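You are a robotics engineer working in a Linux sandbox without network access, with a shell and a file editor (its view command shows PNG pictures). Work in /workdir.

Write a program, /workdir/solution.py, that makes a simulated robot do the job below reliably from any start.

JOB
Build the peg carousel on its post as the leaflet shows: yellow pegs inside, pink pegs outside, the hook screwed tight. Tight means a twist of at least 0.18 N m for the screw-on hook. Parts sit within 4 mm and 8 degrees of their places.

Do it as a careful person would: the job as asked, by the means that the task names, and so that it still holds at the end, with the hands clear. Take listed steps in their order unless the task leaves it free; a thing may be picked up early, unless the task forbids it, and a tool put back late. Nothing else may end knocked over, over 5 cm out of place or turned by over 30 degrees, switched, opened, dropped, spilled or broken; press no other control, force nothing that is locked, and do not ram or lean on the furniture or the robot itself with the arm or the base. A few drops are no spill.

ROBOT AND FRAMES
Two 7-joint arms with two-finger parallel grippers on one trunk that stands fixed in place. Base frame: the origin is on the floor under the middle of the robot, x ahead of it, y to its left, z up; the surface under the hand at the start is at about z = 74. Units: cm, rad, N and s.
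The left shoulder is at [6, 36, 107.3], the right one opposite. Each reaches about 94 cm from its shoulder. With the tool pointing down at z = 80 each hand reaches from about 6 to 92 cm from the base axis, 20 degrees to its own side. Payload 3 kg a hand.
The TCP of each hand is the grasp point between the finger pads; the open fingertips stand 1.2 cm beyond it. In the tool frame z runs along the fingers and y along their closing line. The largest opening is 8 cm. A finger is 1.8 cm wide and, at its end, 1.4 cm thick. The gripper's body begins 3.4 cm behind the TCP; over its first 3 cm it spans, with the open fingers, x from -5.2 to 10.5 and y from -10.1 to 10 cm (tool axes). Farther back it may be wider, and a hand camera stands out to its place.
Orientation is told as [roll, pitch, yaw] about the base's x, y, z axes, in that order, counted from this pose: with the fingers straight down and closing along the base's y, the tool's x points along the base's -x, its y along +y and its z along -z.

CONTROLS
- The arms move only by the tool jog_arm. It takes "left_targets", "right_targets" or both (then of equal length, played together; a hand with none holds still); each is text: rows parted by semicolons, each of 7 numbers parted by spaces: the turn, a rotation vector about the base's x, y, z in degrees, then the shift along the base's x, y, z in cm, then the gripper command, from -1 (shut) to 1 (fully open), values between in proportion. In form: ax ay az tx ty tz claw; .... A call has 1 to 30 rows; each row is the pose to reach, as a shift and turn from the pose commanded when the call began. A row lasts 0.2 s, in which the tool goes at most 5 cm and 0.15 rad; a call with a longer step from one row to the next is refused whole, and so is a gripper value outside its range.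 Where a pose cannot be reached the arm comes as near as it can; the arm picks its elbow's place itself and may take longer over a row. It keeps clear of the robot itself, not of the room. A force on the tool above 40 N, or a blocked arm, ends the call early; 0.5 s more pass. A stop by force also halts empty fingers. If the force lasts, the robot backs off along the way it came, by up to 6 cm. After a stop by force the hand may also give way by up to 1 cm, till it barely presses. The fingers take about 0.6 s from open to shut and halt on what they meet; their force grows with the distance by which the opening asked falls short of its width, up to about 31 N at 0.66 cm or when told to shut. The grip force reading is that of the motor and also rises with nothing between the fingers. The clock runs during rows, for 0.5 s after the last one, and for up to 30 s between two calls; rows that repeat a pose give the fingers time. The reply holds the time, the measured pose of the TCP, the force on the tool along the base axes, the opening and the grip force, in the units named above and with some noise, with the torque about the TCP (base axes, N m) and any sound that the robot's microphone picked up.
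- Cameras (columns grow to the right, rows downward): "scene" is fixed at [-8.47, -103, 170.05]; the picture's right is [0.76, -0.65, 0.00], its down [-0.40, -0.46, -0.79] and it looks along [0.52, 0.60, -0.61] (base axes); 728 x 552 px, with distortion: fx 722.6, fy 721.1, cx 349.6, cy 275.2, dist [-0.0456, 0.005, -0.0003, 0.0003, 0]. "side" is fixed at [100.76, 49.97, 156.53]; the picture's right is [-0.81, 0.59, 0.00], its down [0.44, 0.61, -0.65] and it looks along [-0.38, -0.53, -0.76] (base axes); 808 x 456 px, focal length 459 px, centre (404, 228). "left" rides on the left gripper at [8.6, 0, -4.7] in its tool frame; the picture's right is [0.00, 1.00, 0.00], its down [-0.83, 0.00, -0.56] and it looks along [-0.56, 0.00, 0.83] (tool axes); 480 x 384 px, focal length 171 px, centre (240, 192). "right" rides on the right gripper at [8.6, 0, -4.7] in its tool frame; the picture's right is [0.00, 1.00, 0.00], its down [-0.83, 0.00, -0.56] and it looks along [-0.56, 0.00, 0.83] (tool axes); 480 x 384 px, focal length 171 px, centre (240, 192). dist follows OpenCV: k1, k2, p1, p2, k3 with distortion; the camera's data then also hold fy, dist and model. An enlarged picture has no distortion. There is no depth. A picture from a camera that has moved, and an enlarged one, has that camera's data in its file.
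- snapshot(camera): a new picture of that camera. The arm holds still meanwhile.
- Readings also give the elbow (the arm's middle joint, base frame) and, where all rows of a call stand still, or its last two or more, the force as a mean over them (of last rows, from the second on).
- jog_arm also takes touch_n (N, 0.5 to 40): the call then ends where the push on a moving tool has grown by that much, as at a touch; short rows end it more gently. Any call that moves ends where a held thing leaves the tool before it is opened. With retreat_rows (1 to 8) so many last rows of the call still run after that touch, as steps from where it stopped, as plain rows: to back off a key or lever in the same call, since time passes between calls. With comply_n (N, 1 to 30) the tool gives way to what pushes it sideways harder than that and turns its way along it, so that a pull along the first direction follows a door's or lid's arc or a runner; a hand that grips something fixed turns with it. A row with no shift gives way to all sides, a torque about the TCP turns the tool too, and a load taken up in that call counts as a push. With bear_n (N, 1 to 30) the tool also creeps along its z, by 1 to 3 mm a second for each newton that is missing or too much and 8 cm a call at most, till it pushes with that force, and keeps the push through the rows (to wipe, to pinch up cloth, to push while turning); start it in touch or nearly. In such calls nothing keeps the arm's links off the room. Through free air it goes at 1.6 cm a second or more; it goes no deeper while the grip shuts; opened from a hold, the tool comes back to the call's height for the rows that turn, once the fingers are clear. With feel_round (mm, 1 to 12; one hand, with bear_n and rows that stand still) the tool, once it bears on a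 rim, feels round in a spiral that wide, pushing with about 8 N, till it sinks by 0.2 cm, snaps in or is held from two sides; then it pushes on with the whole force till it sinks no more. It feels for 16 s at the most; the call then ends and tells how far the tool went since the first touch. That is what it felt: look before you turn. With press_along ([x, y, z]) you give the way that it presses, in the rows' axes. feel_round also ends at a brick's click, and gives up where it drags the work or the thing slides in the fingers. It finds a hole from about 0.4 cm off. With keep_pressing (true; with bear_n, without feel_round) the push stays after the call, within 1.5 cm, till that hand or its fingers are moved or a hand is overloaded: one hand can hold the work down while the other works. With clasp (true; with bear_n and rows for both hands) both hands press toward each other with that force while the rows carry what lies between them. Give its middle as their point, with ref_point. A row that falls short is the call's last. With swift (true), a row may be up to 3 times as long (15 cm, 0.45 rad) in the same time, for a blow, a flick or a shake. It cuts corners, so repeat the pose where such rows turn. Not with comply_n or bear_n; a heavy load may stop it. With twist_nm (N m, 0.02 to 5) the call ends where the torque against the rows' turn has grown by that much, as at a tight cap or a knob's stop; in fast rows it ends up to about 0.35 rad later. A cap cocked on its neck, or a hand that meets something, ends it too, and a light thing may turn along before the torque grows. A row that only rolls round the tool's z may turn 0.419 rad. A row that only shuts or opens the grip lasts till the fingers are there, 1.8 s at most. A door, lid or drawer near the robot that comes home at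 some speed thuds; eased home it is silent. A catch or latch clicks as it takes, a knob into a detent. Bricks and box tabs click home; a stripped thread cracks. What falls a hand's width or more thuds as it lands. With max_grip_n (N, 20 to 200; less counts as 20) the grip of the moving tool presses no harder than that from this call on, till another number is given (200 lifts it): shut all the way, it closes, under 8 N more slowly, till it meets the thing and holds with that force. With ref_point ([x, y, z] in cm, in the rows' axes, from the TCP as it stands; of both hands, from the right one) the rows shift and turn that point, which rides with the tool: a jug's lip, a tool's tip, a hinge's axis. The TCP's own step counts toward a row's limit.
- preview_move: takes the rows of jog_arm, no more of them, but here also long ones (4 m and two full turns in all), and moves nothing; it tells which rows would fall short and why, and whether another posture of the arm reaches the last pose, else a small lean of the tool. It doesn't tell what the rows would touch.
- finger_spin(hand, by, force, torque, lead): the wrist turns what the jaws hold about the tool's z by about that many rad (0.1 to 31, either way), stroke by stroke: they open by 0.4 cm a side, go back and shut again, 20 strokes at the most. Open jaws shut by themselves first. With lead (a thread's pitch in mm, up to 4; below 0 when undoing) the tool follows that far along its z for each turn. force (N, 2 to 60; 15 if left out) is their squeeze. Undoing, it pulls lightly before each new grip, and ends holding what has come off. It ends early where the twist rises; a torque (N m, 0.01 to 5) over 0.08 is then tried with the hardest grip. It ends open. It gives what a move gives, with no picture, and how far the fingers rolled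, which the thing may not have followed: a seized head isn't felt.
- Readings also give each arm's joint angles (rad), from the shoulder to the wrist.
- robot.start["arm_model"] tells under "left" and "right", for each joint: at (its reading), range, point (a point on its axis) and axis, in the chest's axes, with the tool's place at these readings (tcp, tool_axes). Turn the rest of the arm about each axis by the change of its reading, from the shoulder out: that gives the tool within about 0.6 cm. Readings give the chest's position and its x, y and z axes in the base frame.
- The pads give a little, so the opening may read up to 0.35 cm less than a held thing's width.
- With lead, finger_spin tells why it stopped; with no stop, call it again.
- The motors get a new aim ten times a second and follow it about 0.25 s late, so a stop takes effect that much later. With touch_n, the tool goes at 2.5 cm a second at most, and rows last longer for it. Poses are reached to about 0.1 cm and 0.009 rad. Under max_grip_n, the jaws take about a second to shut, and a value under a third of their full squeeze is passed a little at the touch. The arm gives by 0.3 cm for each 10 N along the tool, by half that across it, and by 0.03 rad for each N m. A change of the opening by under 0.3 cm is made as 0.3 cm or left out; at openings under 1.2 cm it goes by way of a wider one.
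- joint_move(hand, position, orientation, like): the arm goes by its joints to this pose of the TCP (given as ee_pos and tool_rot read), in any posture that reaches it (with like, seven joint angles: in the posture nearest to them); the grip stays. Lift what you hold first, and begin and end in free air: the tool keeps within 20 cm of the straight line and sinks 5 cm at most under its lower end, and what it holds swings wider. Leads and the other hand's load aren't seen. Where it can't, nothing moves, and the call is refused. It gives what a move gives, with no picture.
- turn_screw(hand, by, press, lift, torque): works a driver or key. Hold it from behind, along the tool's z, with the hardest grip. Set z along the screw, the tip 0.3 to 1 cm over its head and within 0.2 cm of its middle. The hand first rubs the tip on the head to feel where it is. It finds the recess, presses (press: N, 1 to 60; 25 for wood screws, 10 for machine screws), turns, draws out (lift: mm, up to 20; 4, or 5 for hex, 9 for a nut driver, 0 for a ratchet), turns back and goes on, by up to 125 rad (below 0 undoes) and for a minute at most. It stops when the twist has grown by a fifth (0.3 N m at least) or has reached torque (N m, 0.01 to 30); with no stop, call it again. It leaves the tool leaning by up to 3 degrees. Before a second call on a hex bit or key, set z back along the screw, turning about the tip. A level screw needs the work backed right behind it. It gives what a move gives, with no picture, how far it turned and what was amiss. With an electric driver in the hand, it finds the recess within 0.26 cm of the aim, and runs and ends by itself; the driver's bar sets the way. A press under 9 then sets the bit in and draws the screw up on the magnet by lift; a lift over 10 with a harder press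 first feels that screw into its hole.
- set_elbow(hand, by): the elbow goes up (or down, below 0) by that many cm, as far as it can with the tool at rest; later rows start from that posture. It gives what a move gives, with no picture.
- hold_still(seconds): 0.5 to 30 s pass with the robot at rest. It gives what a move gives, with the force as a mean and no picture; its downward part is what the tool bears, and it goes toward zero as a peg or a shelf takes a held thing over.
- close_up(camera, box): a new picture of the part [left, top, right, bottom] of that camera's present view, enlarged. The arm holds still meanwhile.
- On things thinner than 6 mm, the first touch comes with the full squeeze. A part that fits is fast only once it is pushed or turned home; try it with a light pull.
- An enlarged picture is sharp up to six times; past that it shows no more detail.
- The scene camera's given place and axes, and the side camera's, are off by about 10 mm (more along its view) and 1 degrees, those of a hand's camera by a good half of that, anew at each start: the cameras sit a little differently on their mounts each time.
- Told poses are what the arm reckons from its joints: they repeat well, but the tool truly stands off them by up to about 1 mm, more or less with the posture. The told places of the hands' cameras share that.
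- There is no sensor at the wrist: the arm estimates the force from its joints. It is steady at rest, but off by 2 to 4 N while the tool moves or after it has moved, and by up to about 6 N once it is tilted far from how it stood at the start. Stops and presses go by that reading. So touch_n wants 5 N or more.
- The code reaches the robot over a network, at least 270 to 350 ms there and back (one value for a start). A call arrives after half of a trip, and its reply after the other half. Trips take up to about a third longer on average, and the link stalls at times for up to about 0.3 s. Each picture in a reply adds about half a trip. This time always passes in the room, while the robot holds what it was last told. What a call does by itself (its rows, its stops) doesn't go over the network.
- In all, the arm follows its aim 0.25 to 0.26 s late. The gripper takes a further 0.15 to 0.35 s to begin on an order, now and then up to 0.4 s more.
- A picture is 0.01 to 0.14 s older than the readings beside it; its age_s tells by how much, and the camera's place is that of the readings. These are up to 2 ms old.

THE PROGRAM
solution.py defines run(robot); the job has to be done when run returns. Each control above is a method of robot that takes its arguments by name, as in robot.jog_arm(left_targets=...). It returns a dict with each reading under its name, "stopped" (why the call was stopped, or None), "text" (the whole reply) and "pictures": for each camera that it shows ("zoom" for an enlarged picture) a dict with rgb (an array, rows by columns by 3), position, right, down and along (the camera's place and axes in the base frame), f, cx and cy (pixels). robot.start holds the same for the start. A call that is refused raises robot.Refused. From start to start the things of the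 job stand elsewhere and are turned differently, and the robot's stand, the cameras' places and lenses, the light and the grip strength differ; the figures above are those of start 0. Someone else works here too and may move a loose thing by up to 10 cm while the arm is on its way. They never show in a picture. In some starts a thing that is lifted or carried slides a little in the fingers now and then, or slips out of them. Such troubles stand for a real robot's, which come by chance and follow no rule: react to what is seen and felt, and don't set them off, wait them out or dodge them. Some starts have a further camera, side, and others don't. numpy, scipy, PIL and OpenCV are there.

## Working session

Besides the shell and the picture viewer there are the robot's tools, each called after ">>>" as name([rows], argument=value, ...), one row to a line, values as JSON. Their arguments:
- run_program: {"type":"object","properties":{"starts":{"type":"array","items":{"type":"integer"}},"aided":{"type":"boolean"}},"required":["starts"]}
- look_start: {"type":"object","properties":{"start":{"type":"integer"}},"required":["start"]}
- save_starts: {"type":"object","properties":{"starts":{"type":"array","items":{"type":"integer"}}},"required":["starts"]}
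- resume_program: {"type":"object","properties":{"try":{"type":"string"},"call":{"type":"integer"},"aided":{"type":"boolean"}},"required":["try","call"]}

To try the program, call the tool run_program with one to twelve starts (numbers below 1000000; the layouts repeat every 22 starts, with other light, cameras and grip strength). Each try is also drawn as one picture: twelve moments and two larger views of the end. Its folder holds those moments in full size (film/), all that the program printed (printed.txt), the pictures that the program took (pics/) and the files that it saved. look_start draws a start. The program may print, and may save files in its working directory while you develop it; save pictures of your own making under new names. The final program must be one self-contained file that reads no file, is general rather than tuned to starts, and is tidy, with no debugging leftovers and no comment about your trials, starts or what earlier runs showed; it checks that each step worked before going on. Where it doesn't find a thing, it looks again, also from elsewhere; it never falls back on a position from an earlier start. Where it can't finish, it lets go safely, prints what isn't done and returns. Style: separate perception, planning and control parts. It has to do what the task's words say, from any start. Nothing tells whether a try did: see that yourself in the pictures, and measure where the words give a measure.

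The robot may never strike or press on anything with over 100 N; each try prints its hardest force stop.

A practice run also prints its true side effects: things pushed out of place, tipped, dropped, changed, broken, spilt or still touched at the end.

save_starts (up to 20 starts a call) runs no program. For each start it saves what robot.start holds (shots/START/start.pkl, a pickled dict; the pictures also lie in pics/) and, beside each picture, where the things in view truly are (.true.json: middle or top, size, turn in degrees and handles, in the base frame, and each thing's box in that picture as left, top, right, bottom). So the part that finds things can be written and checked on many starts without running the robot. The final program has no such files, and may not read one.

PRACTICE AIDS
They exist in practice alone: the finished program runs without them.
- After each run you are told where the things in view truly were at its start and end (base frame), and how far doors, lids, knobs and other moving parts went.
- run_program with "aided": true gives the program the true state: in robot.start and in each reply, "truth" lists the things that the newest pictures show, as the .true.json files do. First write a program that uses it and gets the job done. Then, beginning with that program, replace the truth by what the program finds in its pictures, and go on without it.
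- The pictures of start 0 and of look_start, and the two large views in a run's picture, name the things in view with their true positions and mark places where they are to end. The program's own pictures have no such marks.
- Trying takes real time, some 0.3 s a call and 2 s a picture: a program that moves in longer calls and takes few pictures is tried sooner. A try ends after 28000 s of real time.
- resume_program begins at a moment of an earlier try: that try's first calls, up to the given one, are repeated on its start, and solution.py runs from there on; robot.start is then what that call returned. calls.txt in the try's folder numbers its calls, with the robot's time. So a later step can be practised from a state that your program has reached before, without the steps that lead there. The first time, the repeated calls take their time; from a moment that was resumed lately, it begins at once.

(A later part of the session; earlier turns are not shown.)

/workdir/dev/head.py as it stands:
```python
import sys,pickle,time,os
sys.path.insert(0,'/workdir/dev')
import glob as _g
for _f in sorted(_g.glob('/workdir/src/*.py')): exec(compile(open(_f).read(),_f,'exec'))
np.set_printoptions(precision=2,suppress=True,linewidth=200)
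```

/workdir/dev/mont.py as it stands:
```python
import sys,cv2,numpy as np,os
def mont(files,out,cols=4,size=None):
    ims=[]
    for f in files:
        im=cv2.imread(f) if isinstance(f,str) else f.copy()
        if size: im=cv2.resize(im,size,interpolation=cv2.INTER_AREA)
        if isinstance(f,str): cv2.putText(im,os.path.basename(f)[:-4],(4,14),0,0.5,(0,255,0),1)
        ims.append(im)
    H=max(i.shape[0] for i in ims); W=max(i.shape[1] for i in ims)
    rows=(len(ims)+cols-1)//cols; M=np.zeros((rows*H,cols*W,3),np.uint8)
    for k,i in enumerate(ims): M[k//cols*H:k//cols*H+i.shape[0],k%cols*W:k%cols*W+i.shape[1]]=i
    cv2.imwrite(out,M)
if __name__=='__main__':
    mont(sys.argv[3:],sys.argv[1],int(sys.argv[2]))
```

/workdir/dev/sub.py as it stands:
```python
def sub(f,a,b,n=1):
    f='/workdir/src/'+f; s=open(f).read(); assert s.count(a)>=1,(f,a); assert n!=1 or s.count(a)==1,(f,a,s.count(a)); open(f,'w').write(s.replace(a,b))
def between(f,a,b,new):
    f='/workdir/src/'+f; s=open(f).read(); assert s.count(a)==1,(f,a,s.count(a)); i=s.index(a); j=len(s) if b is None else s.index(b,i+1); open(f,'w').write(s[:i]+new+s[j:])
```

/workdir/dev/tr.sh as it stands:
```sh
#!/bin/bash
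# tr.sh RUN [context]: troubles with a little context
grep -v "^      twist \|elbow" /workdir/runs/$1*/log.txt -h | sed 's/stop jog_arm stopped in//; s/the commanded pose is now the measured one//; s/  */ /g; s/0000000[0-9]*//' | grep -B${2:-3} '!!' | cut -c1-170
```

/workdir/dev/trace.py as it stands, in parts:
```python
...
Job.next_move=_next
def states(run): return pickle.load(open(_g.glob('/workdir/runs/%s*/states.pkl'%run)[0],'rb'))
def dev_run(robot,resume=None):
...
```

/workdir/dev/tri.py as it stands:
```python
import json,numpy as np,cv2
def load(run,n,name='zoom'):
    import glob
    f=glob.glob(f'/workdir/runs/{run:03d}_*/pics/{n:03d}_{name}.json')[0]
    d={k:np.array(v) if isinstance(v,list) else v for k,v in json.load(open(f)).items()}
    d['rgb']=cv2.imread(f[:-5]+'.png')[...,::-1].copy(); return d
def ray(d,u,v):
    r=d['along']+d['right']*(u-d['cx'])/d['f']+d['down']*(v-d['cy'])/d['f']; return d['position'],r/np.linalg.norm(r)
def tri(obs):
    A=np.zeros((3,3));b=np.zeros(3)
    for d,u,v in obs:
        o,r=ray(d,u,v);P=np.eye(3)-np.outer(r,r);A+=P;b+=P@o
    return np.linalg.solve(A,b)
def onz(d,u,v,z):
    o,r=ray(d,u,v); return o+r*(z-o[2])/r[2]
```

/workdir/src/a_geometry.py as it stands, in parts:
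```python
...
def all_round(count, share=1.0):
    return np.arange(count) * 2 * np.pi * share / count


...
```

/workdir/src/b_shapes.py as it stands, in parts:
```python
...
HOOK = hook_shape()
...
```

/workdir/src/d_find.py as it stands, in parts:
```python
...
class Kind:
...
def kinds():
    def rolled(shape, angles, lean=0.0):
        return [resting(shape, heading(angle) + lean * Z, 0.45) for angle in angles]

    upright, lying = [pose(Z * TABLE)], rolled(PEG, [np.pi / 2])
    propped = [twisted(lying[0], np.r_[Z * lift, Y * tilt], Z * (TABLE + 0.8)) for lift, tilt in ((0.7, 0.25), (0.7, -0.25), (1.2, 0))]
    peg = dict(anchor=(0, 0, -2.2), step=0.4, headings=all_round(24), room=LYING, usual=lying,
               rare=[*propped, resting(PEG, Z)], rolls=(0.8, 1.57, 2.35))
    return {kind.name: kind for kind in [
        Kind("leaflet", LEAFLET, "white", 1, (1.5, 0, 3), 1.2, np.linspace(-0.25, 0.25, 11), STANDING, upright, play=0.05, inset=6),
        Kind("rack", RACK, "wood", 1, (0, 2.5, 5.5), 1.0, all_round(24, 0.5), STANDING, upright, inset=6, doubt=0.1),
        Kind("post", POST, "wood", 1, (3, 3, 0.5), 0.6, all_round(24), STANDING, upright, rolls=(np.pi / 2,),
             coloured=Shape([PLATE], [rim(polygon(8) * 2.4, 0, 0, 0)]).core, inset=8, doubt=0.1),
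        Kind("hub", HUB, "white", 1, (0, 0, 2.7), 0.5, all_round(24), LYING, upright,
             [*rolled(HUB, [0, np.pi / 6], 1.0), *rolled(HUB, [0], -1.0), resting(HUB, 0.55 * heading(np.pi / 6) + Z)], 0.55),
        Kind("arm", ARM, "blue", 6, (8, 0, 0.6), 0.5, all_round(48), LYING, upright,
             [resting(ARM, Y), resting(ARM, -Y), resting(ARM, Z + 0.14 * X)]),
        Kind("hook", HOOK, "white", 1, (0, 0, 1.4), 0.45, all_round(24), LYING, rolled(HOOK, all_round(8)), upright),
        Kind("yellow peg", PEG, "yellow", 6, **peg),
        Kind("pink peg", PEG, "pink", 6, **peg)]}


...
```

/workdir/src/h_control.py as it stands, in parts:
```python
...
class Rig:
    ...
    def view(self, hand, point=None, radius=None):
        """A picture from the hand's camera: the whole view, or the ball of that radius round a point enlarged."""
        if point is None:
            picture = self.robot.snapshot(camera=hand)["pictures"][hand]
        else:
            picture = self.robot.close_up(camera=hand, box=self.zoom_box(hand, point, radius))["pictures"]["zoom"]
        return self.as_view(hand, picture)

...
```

```bash
cd /workdir && cat src/c_fit.py
```

```text
# ======================================================================================================================
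# Perception, part 1: pictures, and the fitting of known shapes to their edges
# ======================================================================================================================

VIVID = ("blue", "pink", "yellow")


def ramp(values, low, high):
    return np.clip((values - low) / (high - low), 0, 1)


def sample(image, pixels):
    """The image at these (column, row) places; the first pixel spans 0 to 1."""
    flat = (pixels.reshape(-1, 2) - 0.5).astype(np.float32)
    count = len(flat)
    flat = np.vstack([flat, np.zeros((-count % 256 + 256, 2), np.float32)]).reshape(-1, 256, 2)
    values = cv2.remap(image, flat, None, cv2.INTER_LINEAR, borderMode=cv2.BORDER_REPLICATE)
    return values.reshape(-1, *image.shape[2:])[:count].reshape(pixels.shape[:-1] + image.shape[2:])


@dataclass
class Camera:
    """What has been learnt about a camera: how it truly sits on its mount, and its colour for the grey table."""
    correction: np.ndarray = field(default_factory=lambda: np.eye(4))
    grey: np.ndarray = field(default_factory=lambda: np.full(3, 55.0))


class View:
    """One picture with its camera's place, and the robot's own parts that may hide things in it."""

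    def __init__(self, picture, camera, blockers=()):
        axes = Rotation.from_matrix(np.column_stack([picture["right"], picture["down"], picture["along"]]))
        self.told = pose(picture["position"], axes.as_matrix())
        self.camera, self.blockers = camera, list(blockers)
        self.rgb = picture["rgb"]
        self.f, self.centre = float(picture["f"]), np.array([picture["cx"], picture["cy"]], float)
        self.size = np.array(self.rgb.shape[1::-1])
        self._cache = {}

    @property
    def at(self):
        return self.told @ self.camera.correction

    @property
    def eye(self):
        return self.at[:3, 3]

    def project(self, points):
        local = apply(inverse(self.at), points)
        depth = local[..., 2]
        return local[..., :2] / np.maximum(depth, 0.5)[..., None] * self.f + self.centre, depth

    def frames(self, points, margin=2):
        pixels, depth = self.project(points)
        return (depth > 1) & ((pixels > margin) & (pixels < self.size - margin)).all(-1)

    def blocked(self, points, things=(), grow=0.1):
        """Whether the robot or one of these things lies between the camera and each point."""
        out, eye, things = np.zeros(len(points), bool), self.eye, (*self.blockers, *things)
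        if len(points) and things:
            middles = np.array([thing.middle for thing in things]) - eye
            off_line = (middles ** 2).sum(1) - np.maximum(unit(points - eye) @ middles.T, 0).max(0) ** 2
            for thing in itertools.compress(things, off_line < np.array([thing.shape.radius + 0.3 for thing in things]) ** 2):
                back = inverse(thing.at)
                out |= thing.shape.hides(apply(back, eye), apply(back, points), -grow, 0.99)
        return out

    def look_up(self, image, poses, points, layers=0):
        """The image's value at each point for each pose; the image has a border that stands for all beyond it."""
        local = (inverse(self.at) @ poses)[:, :3].astype(np.float32)
        x, y, z = (local[:, i, :3] @ points.T.astype(np.float32) + local[:, i, 3:] for i in range(3))
        scale = np.float32(self.f) / np.maximum(z, 0.5)
        columns = (x * scale + np.float32(self.centre[0] + 1)).clip(0, self.size[0] + 1).astype(np.int32)
        rows = (y * scale + np.float32(self.centre[1] + 1)).clip(0, self.size[1] + 1).astype(np.int32)
        return image.reshape(-1, *image.shape[-2:])[layers, rows, columns]

    def sharpness(self, height):
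        """For each pixel, a weight that grows with the detail in which it shows a level plane."""
        columns, rows = ((np.arange(count) + 0.5 - middle) / self.f for count, middle in zip(self.size, self.centre))
        sink = -(self.at[2, 0] * columns + self.at[2, 1] * rows[:, None] + self.at[2, 2])
        per_cm = self.f * np.maximum(sink, 0) / (self.eye[2] - height) / np.sqrt(1 + columns ** 2 + rows[:, None] ** 2)
        return (np.minimum(per_cm, 12) ** 2 / 25).astype(np.float32)

    def cover(self, things, grow=0):
        """The pixels that these things take up, widened by some pixels."""
        mask = np.zeros(self.rgb.shape[:2], np.uint8)
        for thing in things:
            for solid in thing.shape.solids:
                pixels, depth = self.project(apply(thing.at, solid.rings.reshape(-1, 3)))
                if (depth > 0.5).sum() > 2:
                    hull = cv2.convexHull((pixels[depth > 0] - 0.5).clip(-4000, 4000).astype(np.float32))
                    cv2.fillConvexPoly(mask, np.round(hull * 4).astype(np.int32), 1, shift=2)
        return cv2.dilate(mask, np.ones((2 * grow + 1,) * 2, np.uint8)) > 0

    def edge_maps(self, slack):
        """For each of eight directions, from 0 to 1, whether an edge runs across it within `slack` pixels."""
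        if ("edges", slack) not in self._cache:
            image = self.blurred(1.4 if slack > 2 else 0.7)
            level = np.linalg.norm(image, axis=2) + 40
            across, down = (cv2.Sobel(image, cv2.CV_32F, k, 1 - k, scale=0.25) for k in (1, 0))
            xx, xy, yy = ((a * b).sum(2) for a, b in ((across, across), (across, down), (down, down)))
            strength = ramp(np.sqrt(np.sqrt(xx + yy) / level), 0.12, 0.3)
            disc = cv2.getStructuringElement(cv2.MORPH_ELLIPSE, (2 * slack + 1,) * 2)
            maps = []
            for c, s in polygon(16)[:8].astype(np.float32):
                aligned = ramp((c * c * xx + 2 * c * s * xy + s * s * yy) / (xx + yy + 1e-6), 0.7, 0.92)
                maps.append(np.pad(cv2.dilate(cv2.blur(strength * aligned, (3, 3)), disc), 1, constant_values=0.3))
            self._cache["edges", slack] = np.array(maps, np.float32)
        return self._cache["edges", slack]

    def forget_workings(self):
        self._cache.clear()

    def blurred(self, sigma):
        if sigma not in self._cache:
            self._cache[sigma] = cv2.GaussianBlur(self.rgb.astype(np.float32), (0, 0), sigma)
        return self._cache[sigma]

    def colour(self, name):
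        """For each pixel, from 0 to 1, how well it shows the named colour."""
        if name not in self._cache:
            rgb = self.blurred(0.7) / self.camera.grey.astype(np.float32)
            total = rgb.sum(2) + 0.08
            red, green, blue = (rgb[..., i] / total for i in range(3))
            tint = np.maximum(np.abs(red - blue), np.abs(red - green))
            self._cache[name] = {
                "blue": lambda: ramp(blue - red, 0.08, 0.2),
                "pink": lambda: ramp(red - green, 0.06, 0.15) * ramp(blue - green, -0.05, 0.0),
                "yellow": lambda: ramp(green - blue, 0.16, 0.25),
                "wood": lambda: ramp(red - blue, 0.09, 0.15) * ramp(green - blue, 0.2, 0.16) * ramp(green - blue, 0.02, 0.06),
                "white": lambda: ramp(tint, 0.13, 0.08) * ramp(total / 3 / self.table_shade(total / 3, tint), 1.3, 1.75),
                "grey": lambda: ramp(tint, 0.11, 0.07) * ramp(total / 3, 1.9, 1.6) * ramp(total / 3, 0.2, 0.3),
            }[name]().astype(np.float32)
        return self._cache[name]

    @staticmethod
    def table_shade(brightness, tint):
        """How bright the table is in this picture, which may lie in the robot's shadow."""
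        neutral = brightness[(tint < 0.08) & (brightness > 0.25) & (brightness < 1.6)]
        return np.percentile(neutral, 50) if neutral.size > 500 else 1.0


@dataclass(eq=False)
class Thing:
    kind: str
    shape: Shape
    at: np.ndarray
    colour: str = None
    views: list = field(default_factory=list)
    state: str = "loose"
    lay_at: list = field(default_factory=list)

    @property
    def middle(self):
        return apply(self.at, self.shape.middle)

    def moved(self, at):
        return Thing(self.kind, self.shape, at, self.colour)

    def skin(self):
        return apply(self.at, self.shape.skin)

    def distance(self, points):
        return self.shape.distance(apply(inverse(self.at), points))


@dataclass
class Edges:
    """Edge points of a thing, and how far (cm, along `across`) the picture shows each edge from there."""
    index: np.ndarray
    points: np.ndarray
    across: np.ndarray
    offset: np.ndarray
    weight: np.ndarray
    length: np.ndarray
    pixel: np.ndarray


def edges_in_view(thing, view, others):
    """The thing's edge points that the picture should show: their indices, places, ways outward and contour flags."""
    index, across, contour = thing.shape.visible_edges(apply(inverse(thing.at), view.eye))
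    points, across = apply(thing.at, thing.shape.points[index]), across @ thing.at[:3, :3].T
    keep = view.frames(points, 4)
    keep[keep] = ~view.blocked(points[keep], others)
    return index[keep], points[keep], across[keep], contour[keep]


def measure_edges(thing, view, reach, others=()):
    """Looks for each visible edge of the thing in the picture, up to `reach` cm to either side."""
    shape = thing.shape
    index, points, across, contour = edges_in_view(thing, view, others)
    if len(index) < 5:
        return None
    tangents = shape.tangents[index] @ thing.at[:3, :3].T
    pixels = view.project(points)[0]
    along = (view.project(points + 0.01 * tangents)[0] - pixels) / 0.01
    outward = (view.project(points + 0.01 * across)[0] - pixels) / 0.01
    normal = unit(along)[:, ::-1] * (1, -1)
    scale = (normal * outward).sum(1)
    normal, scale = normal * np.sign(scale)[:, None], np.abs(scale) + 1e-6
    span = np.maximum(reach * scale, 2.5)
    steps = np.linspace(-1, 1, 25) * span[:, None]
    stride = span / 12
    sigma = 0.7 * 2 ** int(np.clip(np.round(np.log2(np.median(stride) / 0.7)), 0, 3))
    line = pixels[:, None] + steps[..., None] * normal[:, None]
    aside = (along * shape.length[index, None] / 3)[:, None]
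    half = (np.maximum(stride, 1.0)[:, None] * normal)[:, None]
    image = view.blurred(sigma)
    outer = sum(sample(image, line + half + k * aside) for k in (-1, 0, 1)) / 3
    inner = sum(sample(image, line - half + k * aside) for k in (-1, 0, 1)) / 3
    change = np.linalg.norm(outer - inner, axis=2)
    strength = change / (np.linalg.norm(outer + inner, axis=2) / 2 + 40)
    merit = np.sqrt(strength)
    if thing.colour in VIVID:
        mask = view.colour(thing.colour)
        within, without = sample(mask, line - 1.7 * half), sample(mask, line + 1.7 * half)
        merit = merit * np.where(contour[:, None], 0.25 + 1.2 * np.maximum(within - without, 0),
                                 0.3 + 0.7 * np.maximum(within, without))
    peak = np.zeros(change.shape, bool)
    peak[:, 1:-1] = (change[:, 1:-1] >= change[:, :-2]) & (change[:, 1:-1] > change[:, 2:])
    best = np.argmax(peak * merit * np.exp(-1.2 * np.linspace(-1, 1, 25) ** 2), axis=1).clip(1, 23)
    rows = np.arange(len(best))
    before, top, after = (change[rows, best + k] for k in (-1, 0, 1))
    fine = np.clip(0.5 * (before - after) / np.minimum(before - 2 * top + after, -1e-6), -0.5, 0.5)
    weight = peak[rows, best] * ramp(merit[rows, best], 0.13, 0.36)
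    seen_length = shape.length[index] * np.linalg.norm(along, axis=1) / scale
    return Edges(index, points, across, (steps[rows, best] + fine * stride) / scale, weight, seen_length.clip(0, 1), 1 / scale)


def twisted(at, step, about):
    """The pose after a small shift and a small turn round a point."""
    return pose(about + step[:3]) @ turn(step[3:]) @ pose(-about) @ at


def leeway(shifts, turns, axes=np.eye(3)):
    """How far a fit may move a thing along and about some axes, as a covariance."""
    both = np.kron(np.eye(2), axes)
    return both @ np.diag(np.square([*shifts, *turns])) @ both.T


STANDING = leeway((1, 1, 0.01), (0.001, 0.001, 0.3))
LYING = leeway((1, 1, 0.05), (0.015, 0.015, 0.3))
PROPPED = leeway((1, 1, 0.1), (0.04, 0.04, 0.3))
LEANING = leeway((1, 1, 1), (0.3, 0.3, 0.3))
CARRYING = leeway((0.3, 0.3, 0.03), (0.004, 0.004, 0.06))
SETTLING = leeway((0.3, 0.3, 0.3), (0.05, 0.05, 0.1))
MOUNT_LEEWAY = leeway((0.5, 0.5, 0.6), (0.012, 0.012, 0.012))


def edge_weights(edges, reach):
    noise = 0.012 + 0.4 * edges.pixel
    band = np.maximum(0.6 * reach, 2.5 * noise)
    return edges.weight * edges.length / noise ** 2 / (1 + (2 * edges.offset / band) ** 2) ** 2


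def fit(things, views, leeways, reaches, others=(), cameras=()):
    """Moves the things till their edges lie on those in the views (or in their own); `cameras` are fitted too."""
    count = len(things)
    first = [thing.at.copy() for thing in things]
    spreads = [room + np.outer(*[np.r_[0, 0, 0, thing.at[:3, 2]]] * 2) * thing.shape.rolls for thing, room in zip(things, leeways)]
    belief = np.linalg.inv(block_diag(*spreads, *[MOUNT_LEEWAY] * len(cameras)))
    slot = {id(camera): count + k for k, camera in enumerate(cameras)}
    for reach in np.repeat(reaches, 2):
        drift = [np.r_[thing.middle - apply(at, thing.shape.middle), rotvec(thing.at[:3, :3] @ at[:3, :3].T)]
                 for thing, at in zip(things, first)]
        drift += [np.r_[camera.correction[:3, 3], rotvec(camera.correction[:3, :3])] for camera in cameras]
        normal, pull = belief.copy(), -belief @ np.concatenate(drift)
        for k, thing, view in ((k, thing, view) for k, thing in enumerate(things) for view in views or thing.views):
            edges = measure_edges(thing, view, reach, [other for other in (*things, *others) if other is not thing])
            if edges is None:
                continue
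            slope = np.zeros((len(edges.points), len(pull)))
            slope[:, 6 * k:6 * k + 6] = np.hstack([edges.across, np.cross(edges.points - thing.middle, edges.across)])
            if id(view.camera) in slot:
                axes, at = view.at[:3, :3], 6 * slot[id(view.camera)]
                slope[:, at:at + 6] = -np.hstack([edges.across @ axes, np.cross(edges.points - view.eye, edges.across) @ axes])
            weights = edge_weights(edges, reach)
            normal += slope.T @ (slope * weights[:, None])
            pull += slope.T @ (weights * edges.offset)
        steps = np.linalg.solve(normal, pull).reshape(-1, 6)
        for thing, step in zip(things, steps):
            thing.at = twisted(thing.at, step, thing.middle)
        for camera, step in zip(cameras, steps[count:]):
            camera.correction = camera.correction @ pose(step[:3], rot(step[3:]))


def edge_agreement(thing, views, others=(), within=0.06):
    """The share of the thing's visible edges that the pictures show where they should be."""
    found = total = 0.0
    for view in views:
        edges = measure_edges(thing, view, 0.15, others)
        if edges is not None:
            found += (edges.length * np.minimum(2 * edges.weight, 1) * (np.abs(edges.offset) < within + edges.pixel)).sum()
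            total += edges.length.sum()
    return found / total if total > 3 else 0.0


def edge_scores(thing, view, poses, slack, others):
    """For many poses near the thing's own, roughly how many of its edges the picture shows within `slack` cm."""
    index, points, _, _ = edges_in_view(thing, view, others)
    if len(index) < 5:
        return np.zeros(len(poses))
    some = np.argsort(thing.shape.length[index].cumsum() % 1)[:160]
    index, points = index[some], points[some]
    along = view.project(points + 0.01 * thing.shape.tangents[index] @ thing.at[:3, :3].T)[0] - view.project(points)[0]
    layers = np.round(np.arctan2(along[:, 0], -along[:, 1]) * 8 / np.pi).astype(int) % 8
    maps = view.edge_maps(int(np.clip(round(slack * view.f / np.linalg.norm(thing.middle - view.eye)), 0, 8)))
    weights = thing.shape.length[index] / thing.shape.length[index].sum()
    return view.look_up(maps, poses, thing.shape.points[index], layers) @ weights


def poses_round(at, pivot, shift, angle, step, lever):
    """A grid of poses: shifted in the plane of the pivot's x and y, and turned about its z."""
    shifts = step * np.arange(-round(shift / step), round(shift / step) + 1)
    angles = step / lever * np.arange(-round(angle * lever / step), round(angle * lever / step) + 1)
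    moves = np.array([turn(Z * a) for a in angles]).repeat(len(shifts) ** 2, axis=0)
    moves[:, :2, 3] = np.tile(list(itertools.product(shifts, shifts)), (len(angles), 1))
    return pivot @ moves @ (inverse(pivot) @ at)


def distinct(poses, scores, shape, apart, count):
    """Indices of the best poses that differ from each other by more than `apart` cm."""
    order = np.argsort(-scores)[:2000]
    marks = np.einsum("nij,mj->nmi", poses[order, :3, :3], shape.core[:4]) + poses[order, None, :3, 3]
    chosen = []
    while len(order) and len(chosen) < count:
        chosen.append(order[0])
        other = np.linalg.norm(marks - marks[0], axis=2).max(1) > apart
        order, marks = order[other], marks[other]
    return chosen


def locate(thing, views, shift, angle, room, others=(), pivot=None, rolls=()):
    """Searches round the thing's pose (level, or in a pivot's plane), fits it, and tells how well its edges agree."""
    pivot = pose(thing.middle) if pivot is None else pivot
    step = max(0.14, shift / 9)
    poses = poses_round(thing.at, pivot, shift, angle, step, 0.7 * thing.shape.radius)
    scores = np.mean([edge_scores(thing, view, poses, 0.6 * step, others) for view in views], axis=0)
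    if thing.colour in VIVID:
        scores += np.mean([view.look_up(np.pad(view.colour(thing.colour), 1, mode="edge"), poses, thing.shape.core).mean(1)
                           for view in views], axis=0)
    starts = [thing.at, *poses[distinct(poses, scores, thing.shape, 2.5 * step, 3)]]
    tries = [thing.moved(at) for at in (*starts, *(starts[1] @ turn(Z * roll) for roll in rolls))]
    for trial in tries:
        fit([trial], views, [room], (1.8 * step, 0.15, 0.1), others)
    agreements = np.array([edge_agreement(trial, views, others) for trial in tries])
    best = np.argmax(agreements - 0.02 * np.array([gap(trial.at, thing.at)[0] for trial in tries]))
    thing.at = tries[best].at
    return agreements[best]


def reconcile(sightings, cameras):
    """Moves standing things and the cameras on their mounts till they agree with (thing, view, pose seen there)."""
    things = list(dict.fromkeys(thing for thing, _, _ in sightings))
    first = [thing.at for thing in things]
    pixels = [view.project(apply(at, thing.shape.core[:6]))[0] for thing, view, at in sightings]

    def misses(values):
        mounts, moves = values[:6 * len(cameras)].reshape(-1, 6), values[6 * len(cameras):].reshape(-1, 3)
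        for camera, mount in zip(cameras, mounts * np.sqrt(MOUNT_LEEWAY.diagonal())):
            camera.correction = pose(mount[:3], rot(mount[3:]))
        for thing, at, (x, y, angle) in zip(things, first, moves):
            thing.at = pose((x, y, 0)) @ at @ turn(0.1 * angle * at[2, :3])
        seen = [view.project(apply(thing.at, thing.shape.core[:6]))[0] for thing, view, _ in sightings]
        return np.r_[np.ravel(np.subtract(seen, pixels)) * np.repeat([170 / view.f for _, view, _ in sightings], 12), mounts.ravel() / 2]

    misses(least_squares(misses, np.zeros(6 * len(cameras) + 3 * len(things)), loss="soft_l1", max_nfev=15).x)
```

```bash
cd /workdir && sed -n '/^#346 /,/^#392 /p' runs/032_start46/log.txt | cut -c1-150; sed -n '/^#910 /,/^#945 /p' runs/032_start46/log.txt | cut -c1-150 | head -20; echo; sed -n '/^#12[0-9][0-9] /,$p' runs/032_start54/log.txt | cut -c1-150 | head -40; sed -n 84,120p dev/x.py; ls runs/032_start46/pics | sort -n | head -5; cat runs/032_start46/pics/$(ls runs/032_start46/pics | grep json | sort -n | tail -1)
```

```text
#346 t669 r731 pick right arm site(4, 0, 0.6) [ 71.15 -45.94  75.35] tilt0 open4.5 cost0.07
      #350 refit arm agree 1.00 moved [ 0.02  0.26 -0.05] tilt 0.2 turn 0.2
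      shut 0.00 force 17.1 [-1.3 -2.1 -0.2]
      #356 refit arm agree 0.00 moved [0. 0. 0.] tilt 0.0 turn 0.0
   !! the fingers missed the arm
#356 t689 r743 pick right arm site(5.5, 0, 0.6) [ 44.2  -50.22  75.35] tilt0 open4.5 cost0.17
      #359 refit arm agree 0.98 moved [ 0.03  0.01 -0.08] tilt 0.1 turn 0.1
      shut 2.67 force 21.7 [-1.7 -1.2  0.6]
      #364 see_in_hand arm agree 1.00 moved [-0.07  0.12  0.  ] tilt 0.9 turn 0.9
#364 t703 r752 mount on hub [50.52 -9.57 86.94] tilt1 cost0.65
      #367 see_in_hand arm agree 0.98 moved [-0.02  0.02  0.03] tilt 0.1 turn 0.1
      #369 see_in_hand arm agree 0.98 moved [-0.01 -0.03 -0.02] tilt 0.2 turn 0.2
      #375 refit arm agree 0.06 moved [-0.18 -0.57  0.01] tilt 0.0 turn 3.6
      #375 refit arm agree 0.07 moved [-0.01 -0.9  -0.  ] tilt 0.1 turn 6.6
      elbow left 1.7 [25.0, 22.0, 130.0] [0.5, 0.6, 0.4, 1.4, -0.4, 1.5, -0.6]
      #381 refit arm agree 0.06 moved [-0.62  0.09  0.03] tilt 0.2 turn 5.3
      #381 refit arm agree 0.05 moved [-0.66 -0.1  -0.03] tilt 0.5 turn 2.7
#381 t735 r781 press_home Thing(kind='arm', shape=<<run_path>.Shap [55.19 -6.7  85.45]
   !! the arm isn't seen in its place
#381 t735 r781 search
      elbow left 2.4 [-8.0, 27.0, 135.0] [-0.7, -0.8, -0.3, 2.6, -0.2, 1.3, -0.3]
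#387 t751 r791 pick right arm site(4, 0, 0.6) [ 66.78 -55.59  75.35] tilt0 open4.5 cost0.07
      elbow right 0.7 [28.0, -48.0, 128.0] [-0.6, 0.6, 0.3, 1.9, -0.3, 0.7, -2.1]
      #391 refit arm agree 0.63 moved [-0.01 -0.37  0.04] tilt 3.7 turn 3.7
   !! the arm isn't where it was
#392 t760 r798 pick right arm site(4, 0, 0.6) [ 65.25 -52.72  75.35] tilt0 open4.5 cost0.07
#910 t1884 r1891 pick left yellow peg site(0, 0, -0.6) [43.21 18.47 77.5 ] tilt45 open4.0 cost1.40
      elbow right 4.5 [-8.0, -27.0, 135.0] [-0.7, -0.8, -0.3, 2.6, -0.2, 1.3, -0.3]
      elbow left 4.7 [13.0, 22.0, 136.0] [-1.6, -0.3, 2.3, 2.6, -0.9, 0.8, -0.6]
      #917 refit yellow peg agree 0.75 moved [-0.16 -0.3  -0.07] tilt 0.8 turn 1.0
      shut 0.00 force 17.1 [-0.1  1.5  3.2]
      #923 refit yellow peg agree 0.81 moved [ 0.78 -0.17 -0.  ] tilt 0.7 turn 130.5
   !! the fingers missed the yellow peg
#923 t1916 r1912 pick right yellow peg site(0, 0, -2.75) [44.83 19.73 76.51] tilt0 open3.4 cost0.35
      elbow left 21.3 [-22.0, 51.0, 116.0] [-2.8, 1.5, 2.3, 2.5, -0.9, 1.9, 0.4]
      #930 refit yellow peg agree 0.62 moved [ 0.75  0.97 -0.07] tilt 0.8 turn 83.2
      #931 refit yellow peg agree 0.99 moved [ 0.37  0.17 -0.  ] tilt 0.8 turn 26.0
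   !! the yellow peg isn't where it was
#931 t1940 r1928 pick right yellow peg site(0, 0, -3.1) [45.29 20.17 75.65] tilt15 open3.4 cost0.61
      #934 refit yellow peg agree 0.98 moved [-0.01  0.01 -0.16] tilt 1.9 turn 94.9
      shut 1.40 force 22.1 [-1.3 -2.5 -0.3]
      #939 see_in_hand yellow peg agree 0.96 moved [ 0.07 -0.   -0.08] tilt 0.8 turn 0.8
#939 t1956 r1939 hand_over to left [0.   0.   0.22] [61.76 17.67 93.04]
      elbow left 16.4 [32.0, 38.0, 128.0] [-0.2, 0.7, 0.4, 1.4, 0.3, 1.6, -2.4]
      #947 see_in_hand yellow peg agree 0.78 moved [ 0.11 -0.04  0.03] tilt 1.8 turn 3.2
      shut 2.05 force 21.5 [0.9 0.8 1.6]

#1208 t2563 r2549 hand_over to right [0.   0.   0.29] [50.36 20.13 87.81]
      #1215 see_in_hand pink peg agree 0.96 moved [-0.11  0.08  0.08] tilt 1.3 turn 4.1
      shut 2.04 force 44.8 [ 2.7 -3.  -0.5]
      #1223 see_in_hand pink peg agree 0.91 moved [ 0.05 -0.01  0.18] tilt 0.7 turn 4.0
#1223 t2595 r2574 mount on arm [ 30.71 -27.06  88.03] tilt30 cost1.04
      #1228 see_in_hand pink peg agree 0.92 moved [-0.09  0.08 -0.05] tilt 0.0 turn 0.0
      #1230 see_in_hand pink peg agree 0.94 moved [-0.01 -0.02  0.04] tilt 0.1 turn 0.3
      #1232 stop jog_arm stopped in row 1 (right hand): the force on the tool changed by as much as was asked; the commanded pose now lies on the row'
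      #1234 stop jog_arm stopped in row 2 (right hand): it sank and bears again, or is held from two sides; the commanded pose is now the measured one
      #1239 refit pink peg agree 0.59 moved [0.25 0.46 0.02] tilt 0.6 turn 32.4
      #1239 refit pink peg agree 0.94 moved [-0.41  0.36  0.13] tilt 0.8 turn 88.1
      #1242 refit pink peg agree 0.84 moved [0.1  0.1  0.09] tilt 0.5 turn 2.6
      #1242 refit pink peg agree 0.83 moved [-0.32  0.43  0.15] tilt 0.6 turn 90.7
#1242 t2637 r2633 press_home Thing(kind='pink peg', shape=<<run_path> [ 30.65 -27.14  87.9 ]
   !! the pink peg isn't seen in its place
#1242 t2637 r2633 search
#1248 t2655 r2643 inspect
      #1255 refit arm agree 0.91 moved [-0.19  0.05 -0.01] tilt 0.1 turn 2.2
      #1255 refit yellow peg agree 0.73 moved [-0.21  0.19  0.09] tilt 0.7 turn 130.7
      #1255 refit pink peg agree 0.89 moved [-0.28  0.2   0.25] tilt 1.3 turn 1.4
      #1256 refit arm agree 0.97 moved [-0.04  0.04 -0.01] tilt 0.1 turn 0.4
      #1256 refit yellow peg agree 0.68 moved [0.01 0.2  0.03] tilt 0.6 turn 11.9
      #1256 refit yellow peg agree 0.66 moved [0.18 0.01 0.07] tilt 0.6 turn 136.5
      #1256 refit pink peg agree 0.95 moved [0.15 0.06 0.07] tilt 1.2 turn 93.6
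      #1257 refit arm agree 0.97 moved [0.06 0.12 0.  ] tilt 0.1 turn 0.6
      #1257 refit yellow peg agree 0.75 moved [-0.14 -0.06  0.16] tilt 0.6 turn 5.6
      #1257 refit pink peg agree 0.92 moved [ 0.02 -0.02  0.07] tilt 0.6 turn 8.8
      #1258 refit arm agree 0.84 moved [ 0.09 -0.26  0.01] tilt 0.1 turn 1.6
      #1258 refit yellow peg agree 0.44 moved [ 0.41 -0.44 -0.03] tilt 0.2 turn 135.1
      #1258 refit yellow peg agree 0.68 moved [-0.21  0.02  0.24] tilt 2.0 turn 6.0
      #1258 refit pink peg agree 0.62 moved [ 0.27 -0.59 -0.01] tilt 0.4 turn 52.4
      #1259 refit arm agree 0.93 moved [-0.09  0.02  0.  ] tilt 0.0 turn 0.8
      #1259 refit yellow peg agree 0.82 moved [-0.12  0.07  0.09] tilt 0.2 turn 131.1
      #1259 refit pink peg agree 0.91 moved [-0.11  0.15  0.03] tilt 1.1 turn 1.1
      #1260 refit arm agree 0.96 moved [-0.01 -0.07  0.01] tilt 0.0 turn 0.4
      #1260 refit yellow peg agree 0.81 moved [-0.12 -0.04  0.1 ] tilt 0.3 turn 2.3
      #1260 refit pink peg agree 0.91 moved [-0.28 -0.08  0.09] tilt 0.8 turn 7.9
      #1260 refit yellow peg agree 0.68 moved [0.01 0.2  0.03] tilt 0.6 turn 11.9
      #1260 refit yellow peg agree 0.66 moved [0.18 0.01 0.07] tilt 0.6 turn 136.5
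      #1263 refit yellow peg agree 0.74 moved [0.07 0.2  0.13] tilt 0.8 turn 135.2
def run_views(run,count=None,cams=None):
    import json
    cams=cams or {h:Camera() for h in HANDS}; out=[]; tools=dict(PARKED)
    for f in sorted(_g.glob('/workdir/runs/%s/pics/*.png'%run)):
        h=f[:-4].split('_')[-1]
        if h not in HANDS: continue
        j=json.load(open(f[:-4]+'.json')); p=dict(j,rgb=cv2.imread(f)[...,::-1].copy())
        v=View(p,cams[h]); v.hand=h; v.name=os.path.basename(f); tools[h]=v.told@inverse(CAMERA_MOUNT); v.tools=dict(tools); out.append(v)
        if len(out)==count: break
    for k,v in enumerate(out):
        t=out[min(k|1,len(out)-1)].tools
        v.blockers=[Thing('gripper',gripper_shape(8,False),v.tools[v.hand]),Thing('gripper',gripper_shape(8),t[OTHER[v.hand]])]
    for v in out[2:4]: v.camera.grey=table_grey(v)
    return out
def crop(v,c,rad,things=(),size=240):
    p,d=v.project(np.array(c,float)); r=rad*v.f/d; k=size/2/r; h=size/2
    im=cv2.warpAffine(v.rgb[...,::-1].copy(),np.array([[k,0,h-(p[0]-.5)*k],[0,k,h-(p[1]-.5)*k]]),(size,size),flags=cv2.INTER_CUBIC)
    for t in things:
        if np.linalg.norm(t.middle-c)<rad*2+t.shape.radius:
            for u in (v.project(edges_in_view(t,v,near(t,things,12))[1])[0]-p)*k+h:
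                if 0<=u[0]<size and 0<=u[1]<size: im[int(u[1]),int(u[0])]=(0,255,0)
    return im
def crops(vs,c,rad,things=(),count=3):
    c=np.array(c,float); ok=[v for v in vs if v.frames(c[None],10)[0] and not v.blocked(c[None])[0]]
    ims=[crop(v,c,rad,things) for v in sorted(ok,key=lambda v:np.linalg.norm(v.eye-c)/v.f**.5)[:count]]
    return ims+[np.zeros((240,240,3),np.uint8)]*(count-len(ims))
def planview(S,title='',k=4.0,marks=()):
    im=np.full((int(95*k),int(170*k),3),60,np.uint8); P=lambda p:np.stack([(80-np.asarray(p)[...,1])*k,(112-np.asarray(p)[...,0])*k],-1)
    cv2.rectangle(im,tuple(P(S.table.low).astype(int)),tuple(P(S.table.high).astype(int)),(110,110,110),1)
    col=dict(blue=(230,140,60),pink=(170,90,255),yellow=(0,220,240),white=(235,235,235),wood=(70,130,180))
    for t in sorted(S.things,key=lambda t:t.middle[2]):
        for s in t.shape.solids: cv2.fillConvexPoly(im,(cv2.convexHull(P(apply(t.at,s.rings.reshape(-1,3))).astype(np.float32))*4).astype(np.int32),col[t.colour],cv2.LINE_AA,2)
    for m in marks: cv2.circle(im,tuple(P(m).astype(int)),int(6*k),(0,0,255),1)
    for x in range(20,111,20): cv2.putText(im,str(x),(0,int((112-x)*k)+4),0,.35,(255,255,255))
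    for y in range(-80,81,20): cv2.putText(im,str(y),(int((80-y)*k)-8,im.shape[0]-3),0,.35,(255,255,255))
    cv2.putText(im,str(title),(30,14),0,.5,(0,255,0)); return im
000_left.json
000_left.png
000_right.json
000_right.png
000_scene.json
{"position": [53.08, -19.96, 109.04], "right": [-0.0025, 1.0, -0.0002], "down": [0.9708, 0.0025, 0.2399], "along": [0.2399, 0.0003, -0.9708], "f": 522.0, "cx": 115.0, "cy": 210.3, "age_s": 0.022}
```

```bash
cd /workdir && cat > dev/pics.py <<'EOF'
# pics.py RUN FIRST LAST [cols]: montage of the pictures taken between two calls -> /tmp/m.png
import sys,glob,cv2,numpy as np,os
d=glob.glob('/workdir/runs/%s*'%sys.argv[1])[0]; a,b=int(sys.argv[2]),int(sys.argv[3]); cols=int(sys.argv[4]) if len(sys.argv)>4 else 3
calls=[int(l.split()[0]) for l in open(d+'/calls.txt') if l.split()[-1] in('snapshot','close_up')]
files=sorted((f for f in glob.glob(d+'/pics/*.png') if not os.path.basename(f).startswith('000')),key=lambda f:int(os.path.basename(f).split('_')[0]))
calls=calls[len(calls)-len(files):] if len(files)<len(calls) else calls
ims=[]
for c,f in zip(calls,files):
    if a<=c<=b:
        im=cv2.resize(cv2.imread(f),(1440//cols,1152//cols),interpolation=cv2.INTER_AREA); cv2.putText(im,'#%d %s'%(c,os.path.basename(f)),(4,14),0,.5,(0,255,0)); ims.append(im)
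print(len(calls),len(files),len(ims)); ims=ims[:cols*cols+cols]; ims+=[0*ims[0]]*(-len(ims)%cols)
cv2.imwrite('/tmp/m.png',np.vstack([np.hstack(ims[k:k+cols]) for k in range(0,len(ims),cols)]))
EOF
python dev/pics.py 032_start46 364 392 4
```

```text
286 286 8
```

View /tmp/m.png

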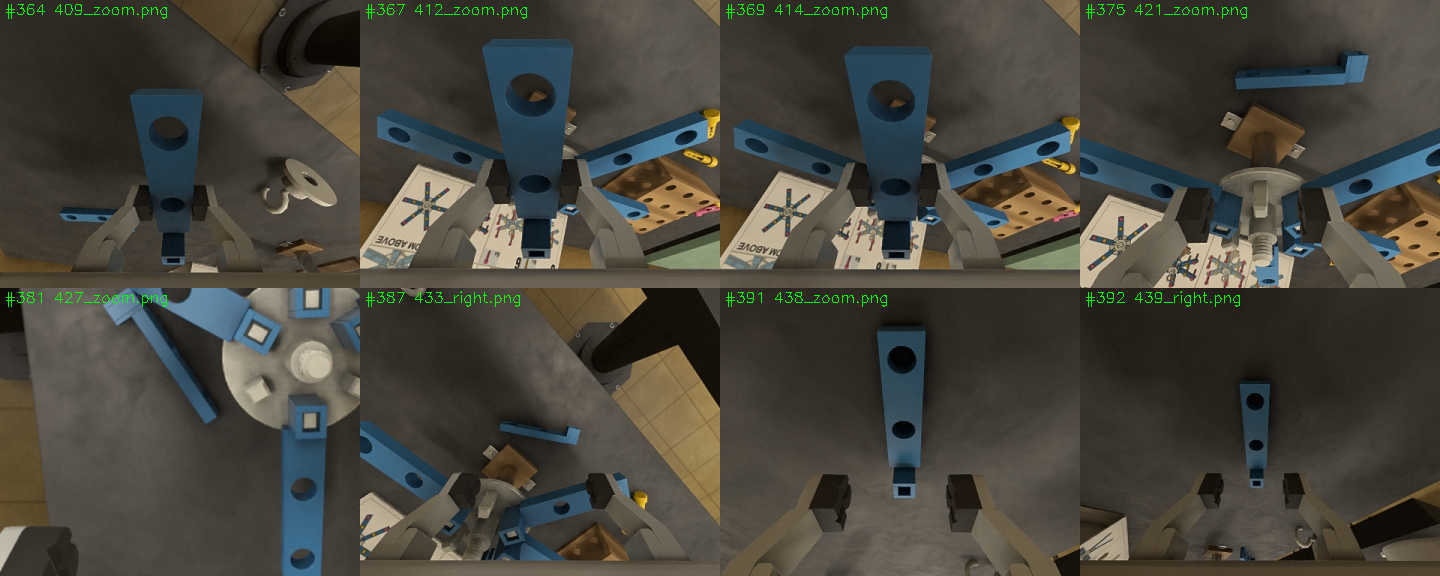

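```bash
cd /workdir && python dev/pics.py 032_start54 383 412 4; sed -n '/^#382 /,/^#423 /p' runs/032_start54/log.txt | cut -c1-150 | tail -14
```

```text
268 268 10
   !! the hook isn't where it was
#398 t802 r888 pick right hook site(0, 0, 0.25) [ 41.54 -45.83  76.83] tilt30 open7.6 cost1.13
      #401 refit hook agree 0.32 moved [-0.6   0.2  -0.05] tilt 2.8 turn 8.9
   !! the hook isn't where it was
#402 t812 r905 pick right hook site(0, 0, 6.8500000000000005) [ 40.61 -45.73  80.88] tilt0 open2.6 cost0.82
      #405 refit hook agree 0.82 moved [ 0.05 -0.   -0.06] tilt 0.9 turn 6.6
      shut 0.78 force 45.2 [ 0.9 -0.4 -1.2]
      #410 see_in_hand hook agree 0.90 moved [-0.1   0.02 -0.01] tilt 0.4 turn 0.6
#410 t832 r917 mount on hub [ 43.13 -19.89  95.81] tilt1 cost0.05
      elbow right 1.5 [2.0, -31.0, 139.0] [-0.1, -0.4, 0.5, 2.6, 0.2, 0.9, -1.6]
      #414 see_in_hand hook agree 0.88 moved [ 0.    0.04 -0.03] tilt 0.2 turn 0.6
      #416 see_in_hand hook agree 0.90 moved [ 0.04 -0.05 -0.04] tilt 0.1 turn 0.2
      #423 refit hook agree 0.89 moved [ 0.01  0.16 -0.01] tilt 1.8 turn 1.9
#423 t854 r944 screw_hook
```

View /tmp/m.png

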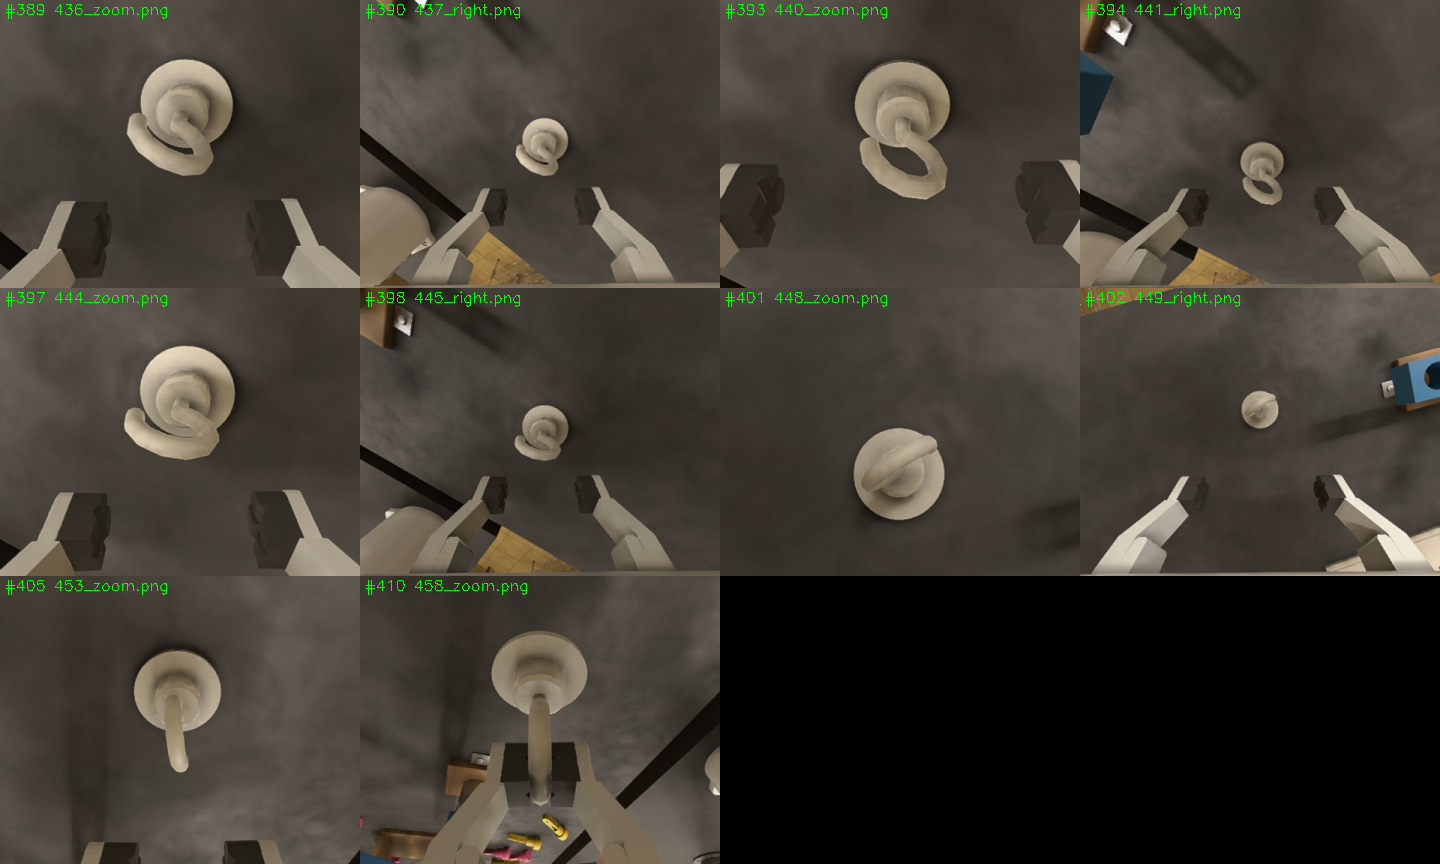

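```bash
cd /workdir && python - <<'EOF'
import sys; sys.path.insert(0,'dev')
from sub import *
sub('d_find.py','LYING, rolled(HOOK, all_round(8)), upright),','LYING, rolled(HOOK, all_round(8)) + upright),')
EOF
sed -n '/^#1376 /,$p' runs/032_start30/log.txt | grep -v elbow | sed 's/stop jog_arm stopped in//; s/the commanded pose is now the measured one//; s/  */ /g' | cut -c1-150 | head -60; echo; dev/tr.sh 032_start64 2 | tail -70
```

```text
#1376 t2451 r2389 mount on arm [ 60.17 -19.16 88.3 ] tilt15 cost0.30
 #1380 row 5 (right hand): the held thing left the tool; ([60.8, 2.7, 98.0], [-2.0, -1.0, 4.0])
 sound thud
 !! the yellow peg isn't in the right hand
#1382 t2463 r2397 search
 #1387 refit yellow peg agree 0.74 moved [ 0.03 -0.19 0. ] tilt 0.5 turn 13.1
#1387 t2478 r2409 pick left yellow peg site(0, 0, -2.75) [61.99 25.81 75.64] tilt15 open3.4 cost0.61
 #1390 refit yellow peg agree 0.97 moved [ 0.09 -0.02 -0.05] tilt 0.4 turn 9.6
 shut 1.40 force 28.7 [-4.1 0.4 -0.2]
 #1395 see_in_hand yellow peg agree 0.89 moved [-0.09 0.09 -0.14] tilt 0.2 turn 0.3
#1395 t2495 r2421 hand_over to right [0. 0. 0.22] [65.25 8.39 92.94]
 #1404 see_in_hand yellow peg agree 0.79 moved [-0.02 0.1 0.02] tilt 1.2 turn 3.4
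 shut 2.08 force 29.1 [ 0.3 -3.6 6.5]
 #1412 see_in_hand yellow peg agree 0.81 moved [ 0.39 0.3 -0.04] tilt 1.7 turn 1.7
#1412 t2528 r2447 mount on arm [ 60.07 -19.47 88.41] tilt13 cost0.27
 #1417 see_in_hand yellow peg agree 0.84 moved [ 0.21 0.27 -0.11] tilt 1.1 turn 1.2
 #1417 refit arm agree 0.82 moved [ 0.05 -0.02 0.03] tilt 0.1 turn 0.3
 #1419 see_in_hand yellow peg agree 0.85 moved [-0.03 0. -0.03] tilt 0.3 turn 0.4
 #1419 refit arm agree 0.91 moved [-0.04 -0.01 0. ] tilt 0.1 turn 0.1
 #1421 row 3 (right hand): the force on the tool changed by as much as was asked; the commanded pose now lies on the row's lin ([59.9, -19.8, 89.5], [
 #1423 row 2 (right hand): it sank and bears again, or is held from two sides; ([60.0, -19.4, 87.8], [0.0, -2.0, 7.0])
 #1428 refit yellow peg agree 0.84 moved [0.22 0.09 0.37] tilt 3.6 turn 4.9
 #1428 refit yellow peg agree 0.92 moved [0.02 0.11 0.07] tilt 1.6 turn 6.1
#1428 t2566 r2498 pick left pink peg site(0, 0, -2.75) [75.67 24.69 75.88] tilt15 open3.4 cost0.38
 #1435 refit pink peg agree 0.56 moved [ 0.06 -0.2 -0.02] tilt 5.0 turn 123.1
 !! the pink peg isn't where it was
#1436 t2583 r2509 pick left pink peg site(0, 0, -4.3) [75.51 25. 75.59] tilt30 open2.9 cost1.20
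 #1440 refit pink peg agree 0.85 moved [-0.08 -0.22 0.29] tilt 4.0 turn 42.1
 shut 0.90 force 28.4 [-3.7 0.7 -0.6]
 #1445 see_in_hand pink peg agree 0.51 moved [-0.03 0.15 -1.83] tilt 0.3 turn 131.3
 !! the pink peg can't be made out in the left hand

 sound thud
 sound thud, thud
 !! the pink peg isn't in the right hand
--
#518 t1139 r1213 pick right arm site(4, 0, 0.6) [ 48.96 -11.45 75.35] tilt0 open4.5 cost0.04
 #521 refit arm agree 0.21 moved [-0.96 1.04 0.08] tilt 0.9 turn 1.0
 !! the arm isn't where it was
--
 shut 2.62 force 34.4 [0.3 0.1 0.3]
 #611 row 3 (right hand): the held thing left the tool; ([52.9, -21.0, 82.3], [2.0, -0.0, -1.0])
 !! the arm isn't in the right hand
--
 #805 see_in_hand arm agree 1.00 moved [ 0.23 0.07 -4.62] tilt 0.5 turn 19.6
#805 t1685 r1636 hand_over to left [4. 0. 1.2] [ 47.87 -23.2 79.64]
 !! the left hand has no free way
--
 shut 2.90 force 33.9 [0.6 0.3 0.1]
 #861 row 2 (right hand): the held thing left the tool; ([64.2, -26.6, 83.5], [0.0, 1.0, -2.0])
 !! the hook isn't in the right hand
--
#1256 t2669 r2505 pick left yellow peg site(0, 0, -3.1) [36.15 59.37 76.52] tilt15 open3.4 cost0.73
 #1259 refit yellow peg agree 0.50 moved [ 0.04 -0.01 0.02] tilt 0.5 turn 2.3
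 !! the yellow peg isn't where it was
--
 #1495 row 7 (left hand): the held thing left the tool; ([43.3, -12.6, 92.6], [-2.0, -1.0, -1.0])
 sound thud
 !! the pink peg isn't in the left hand
```

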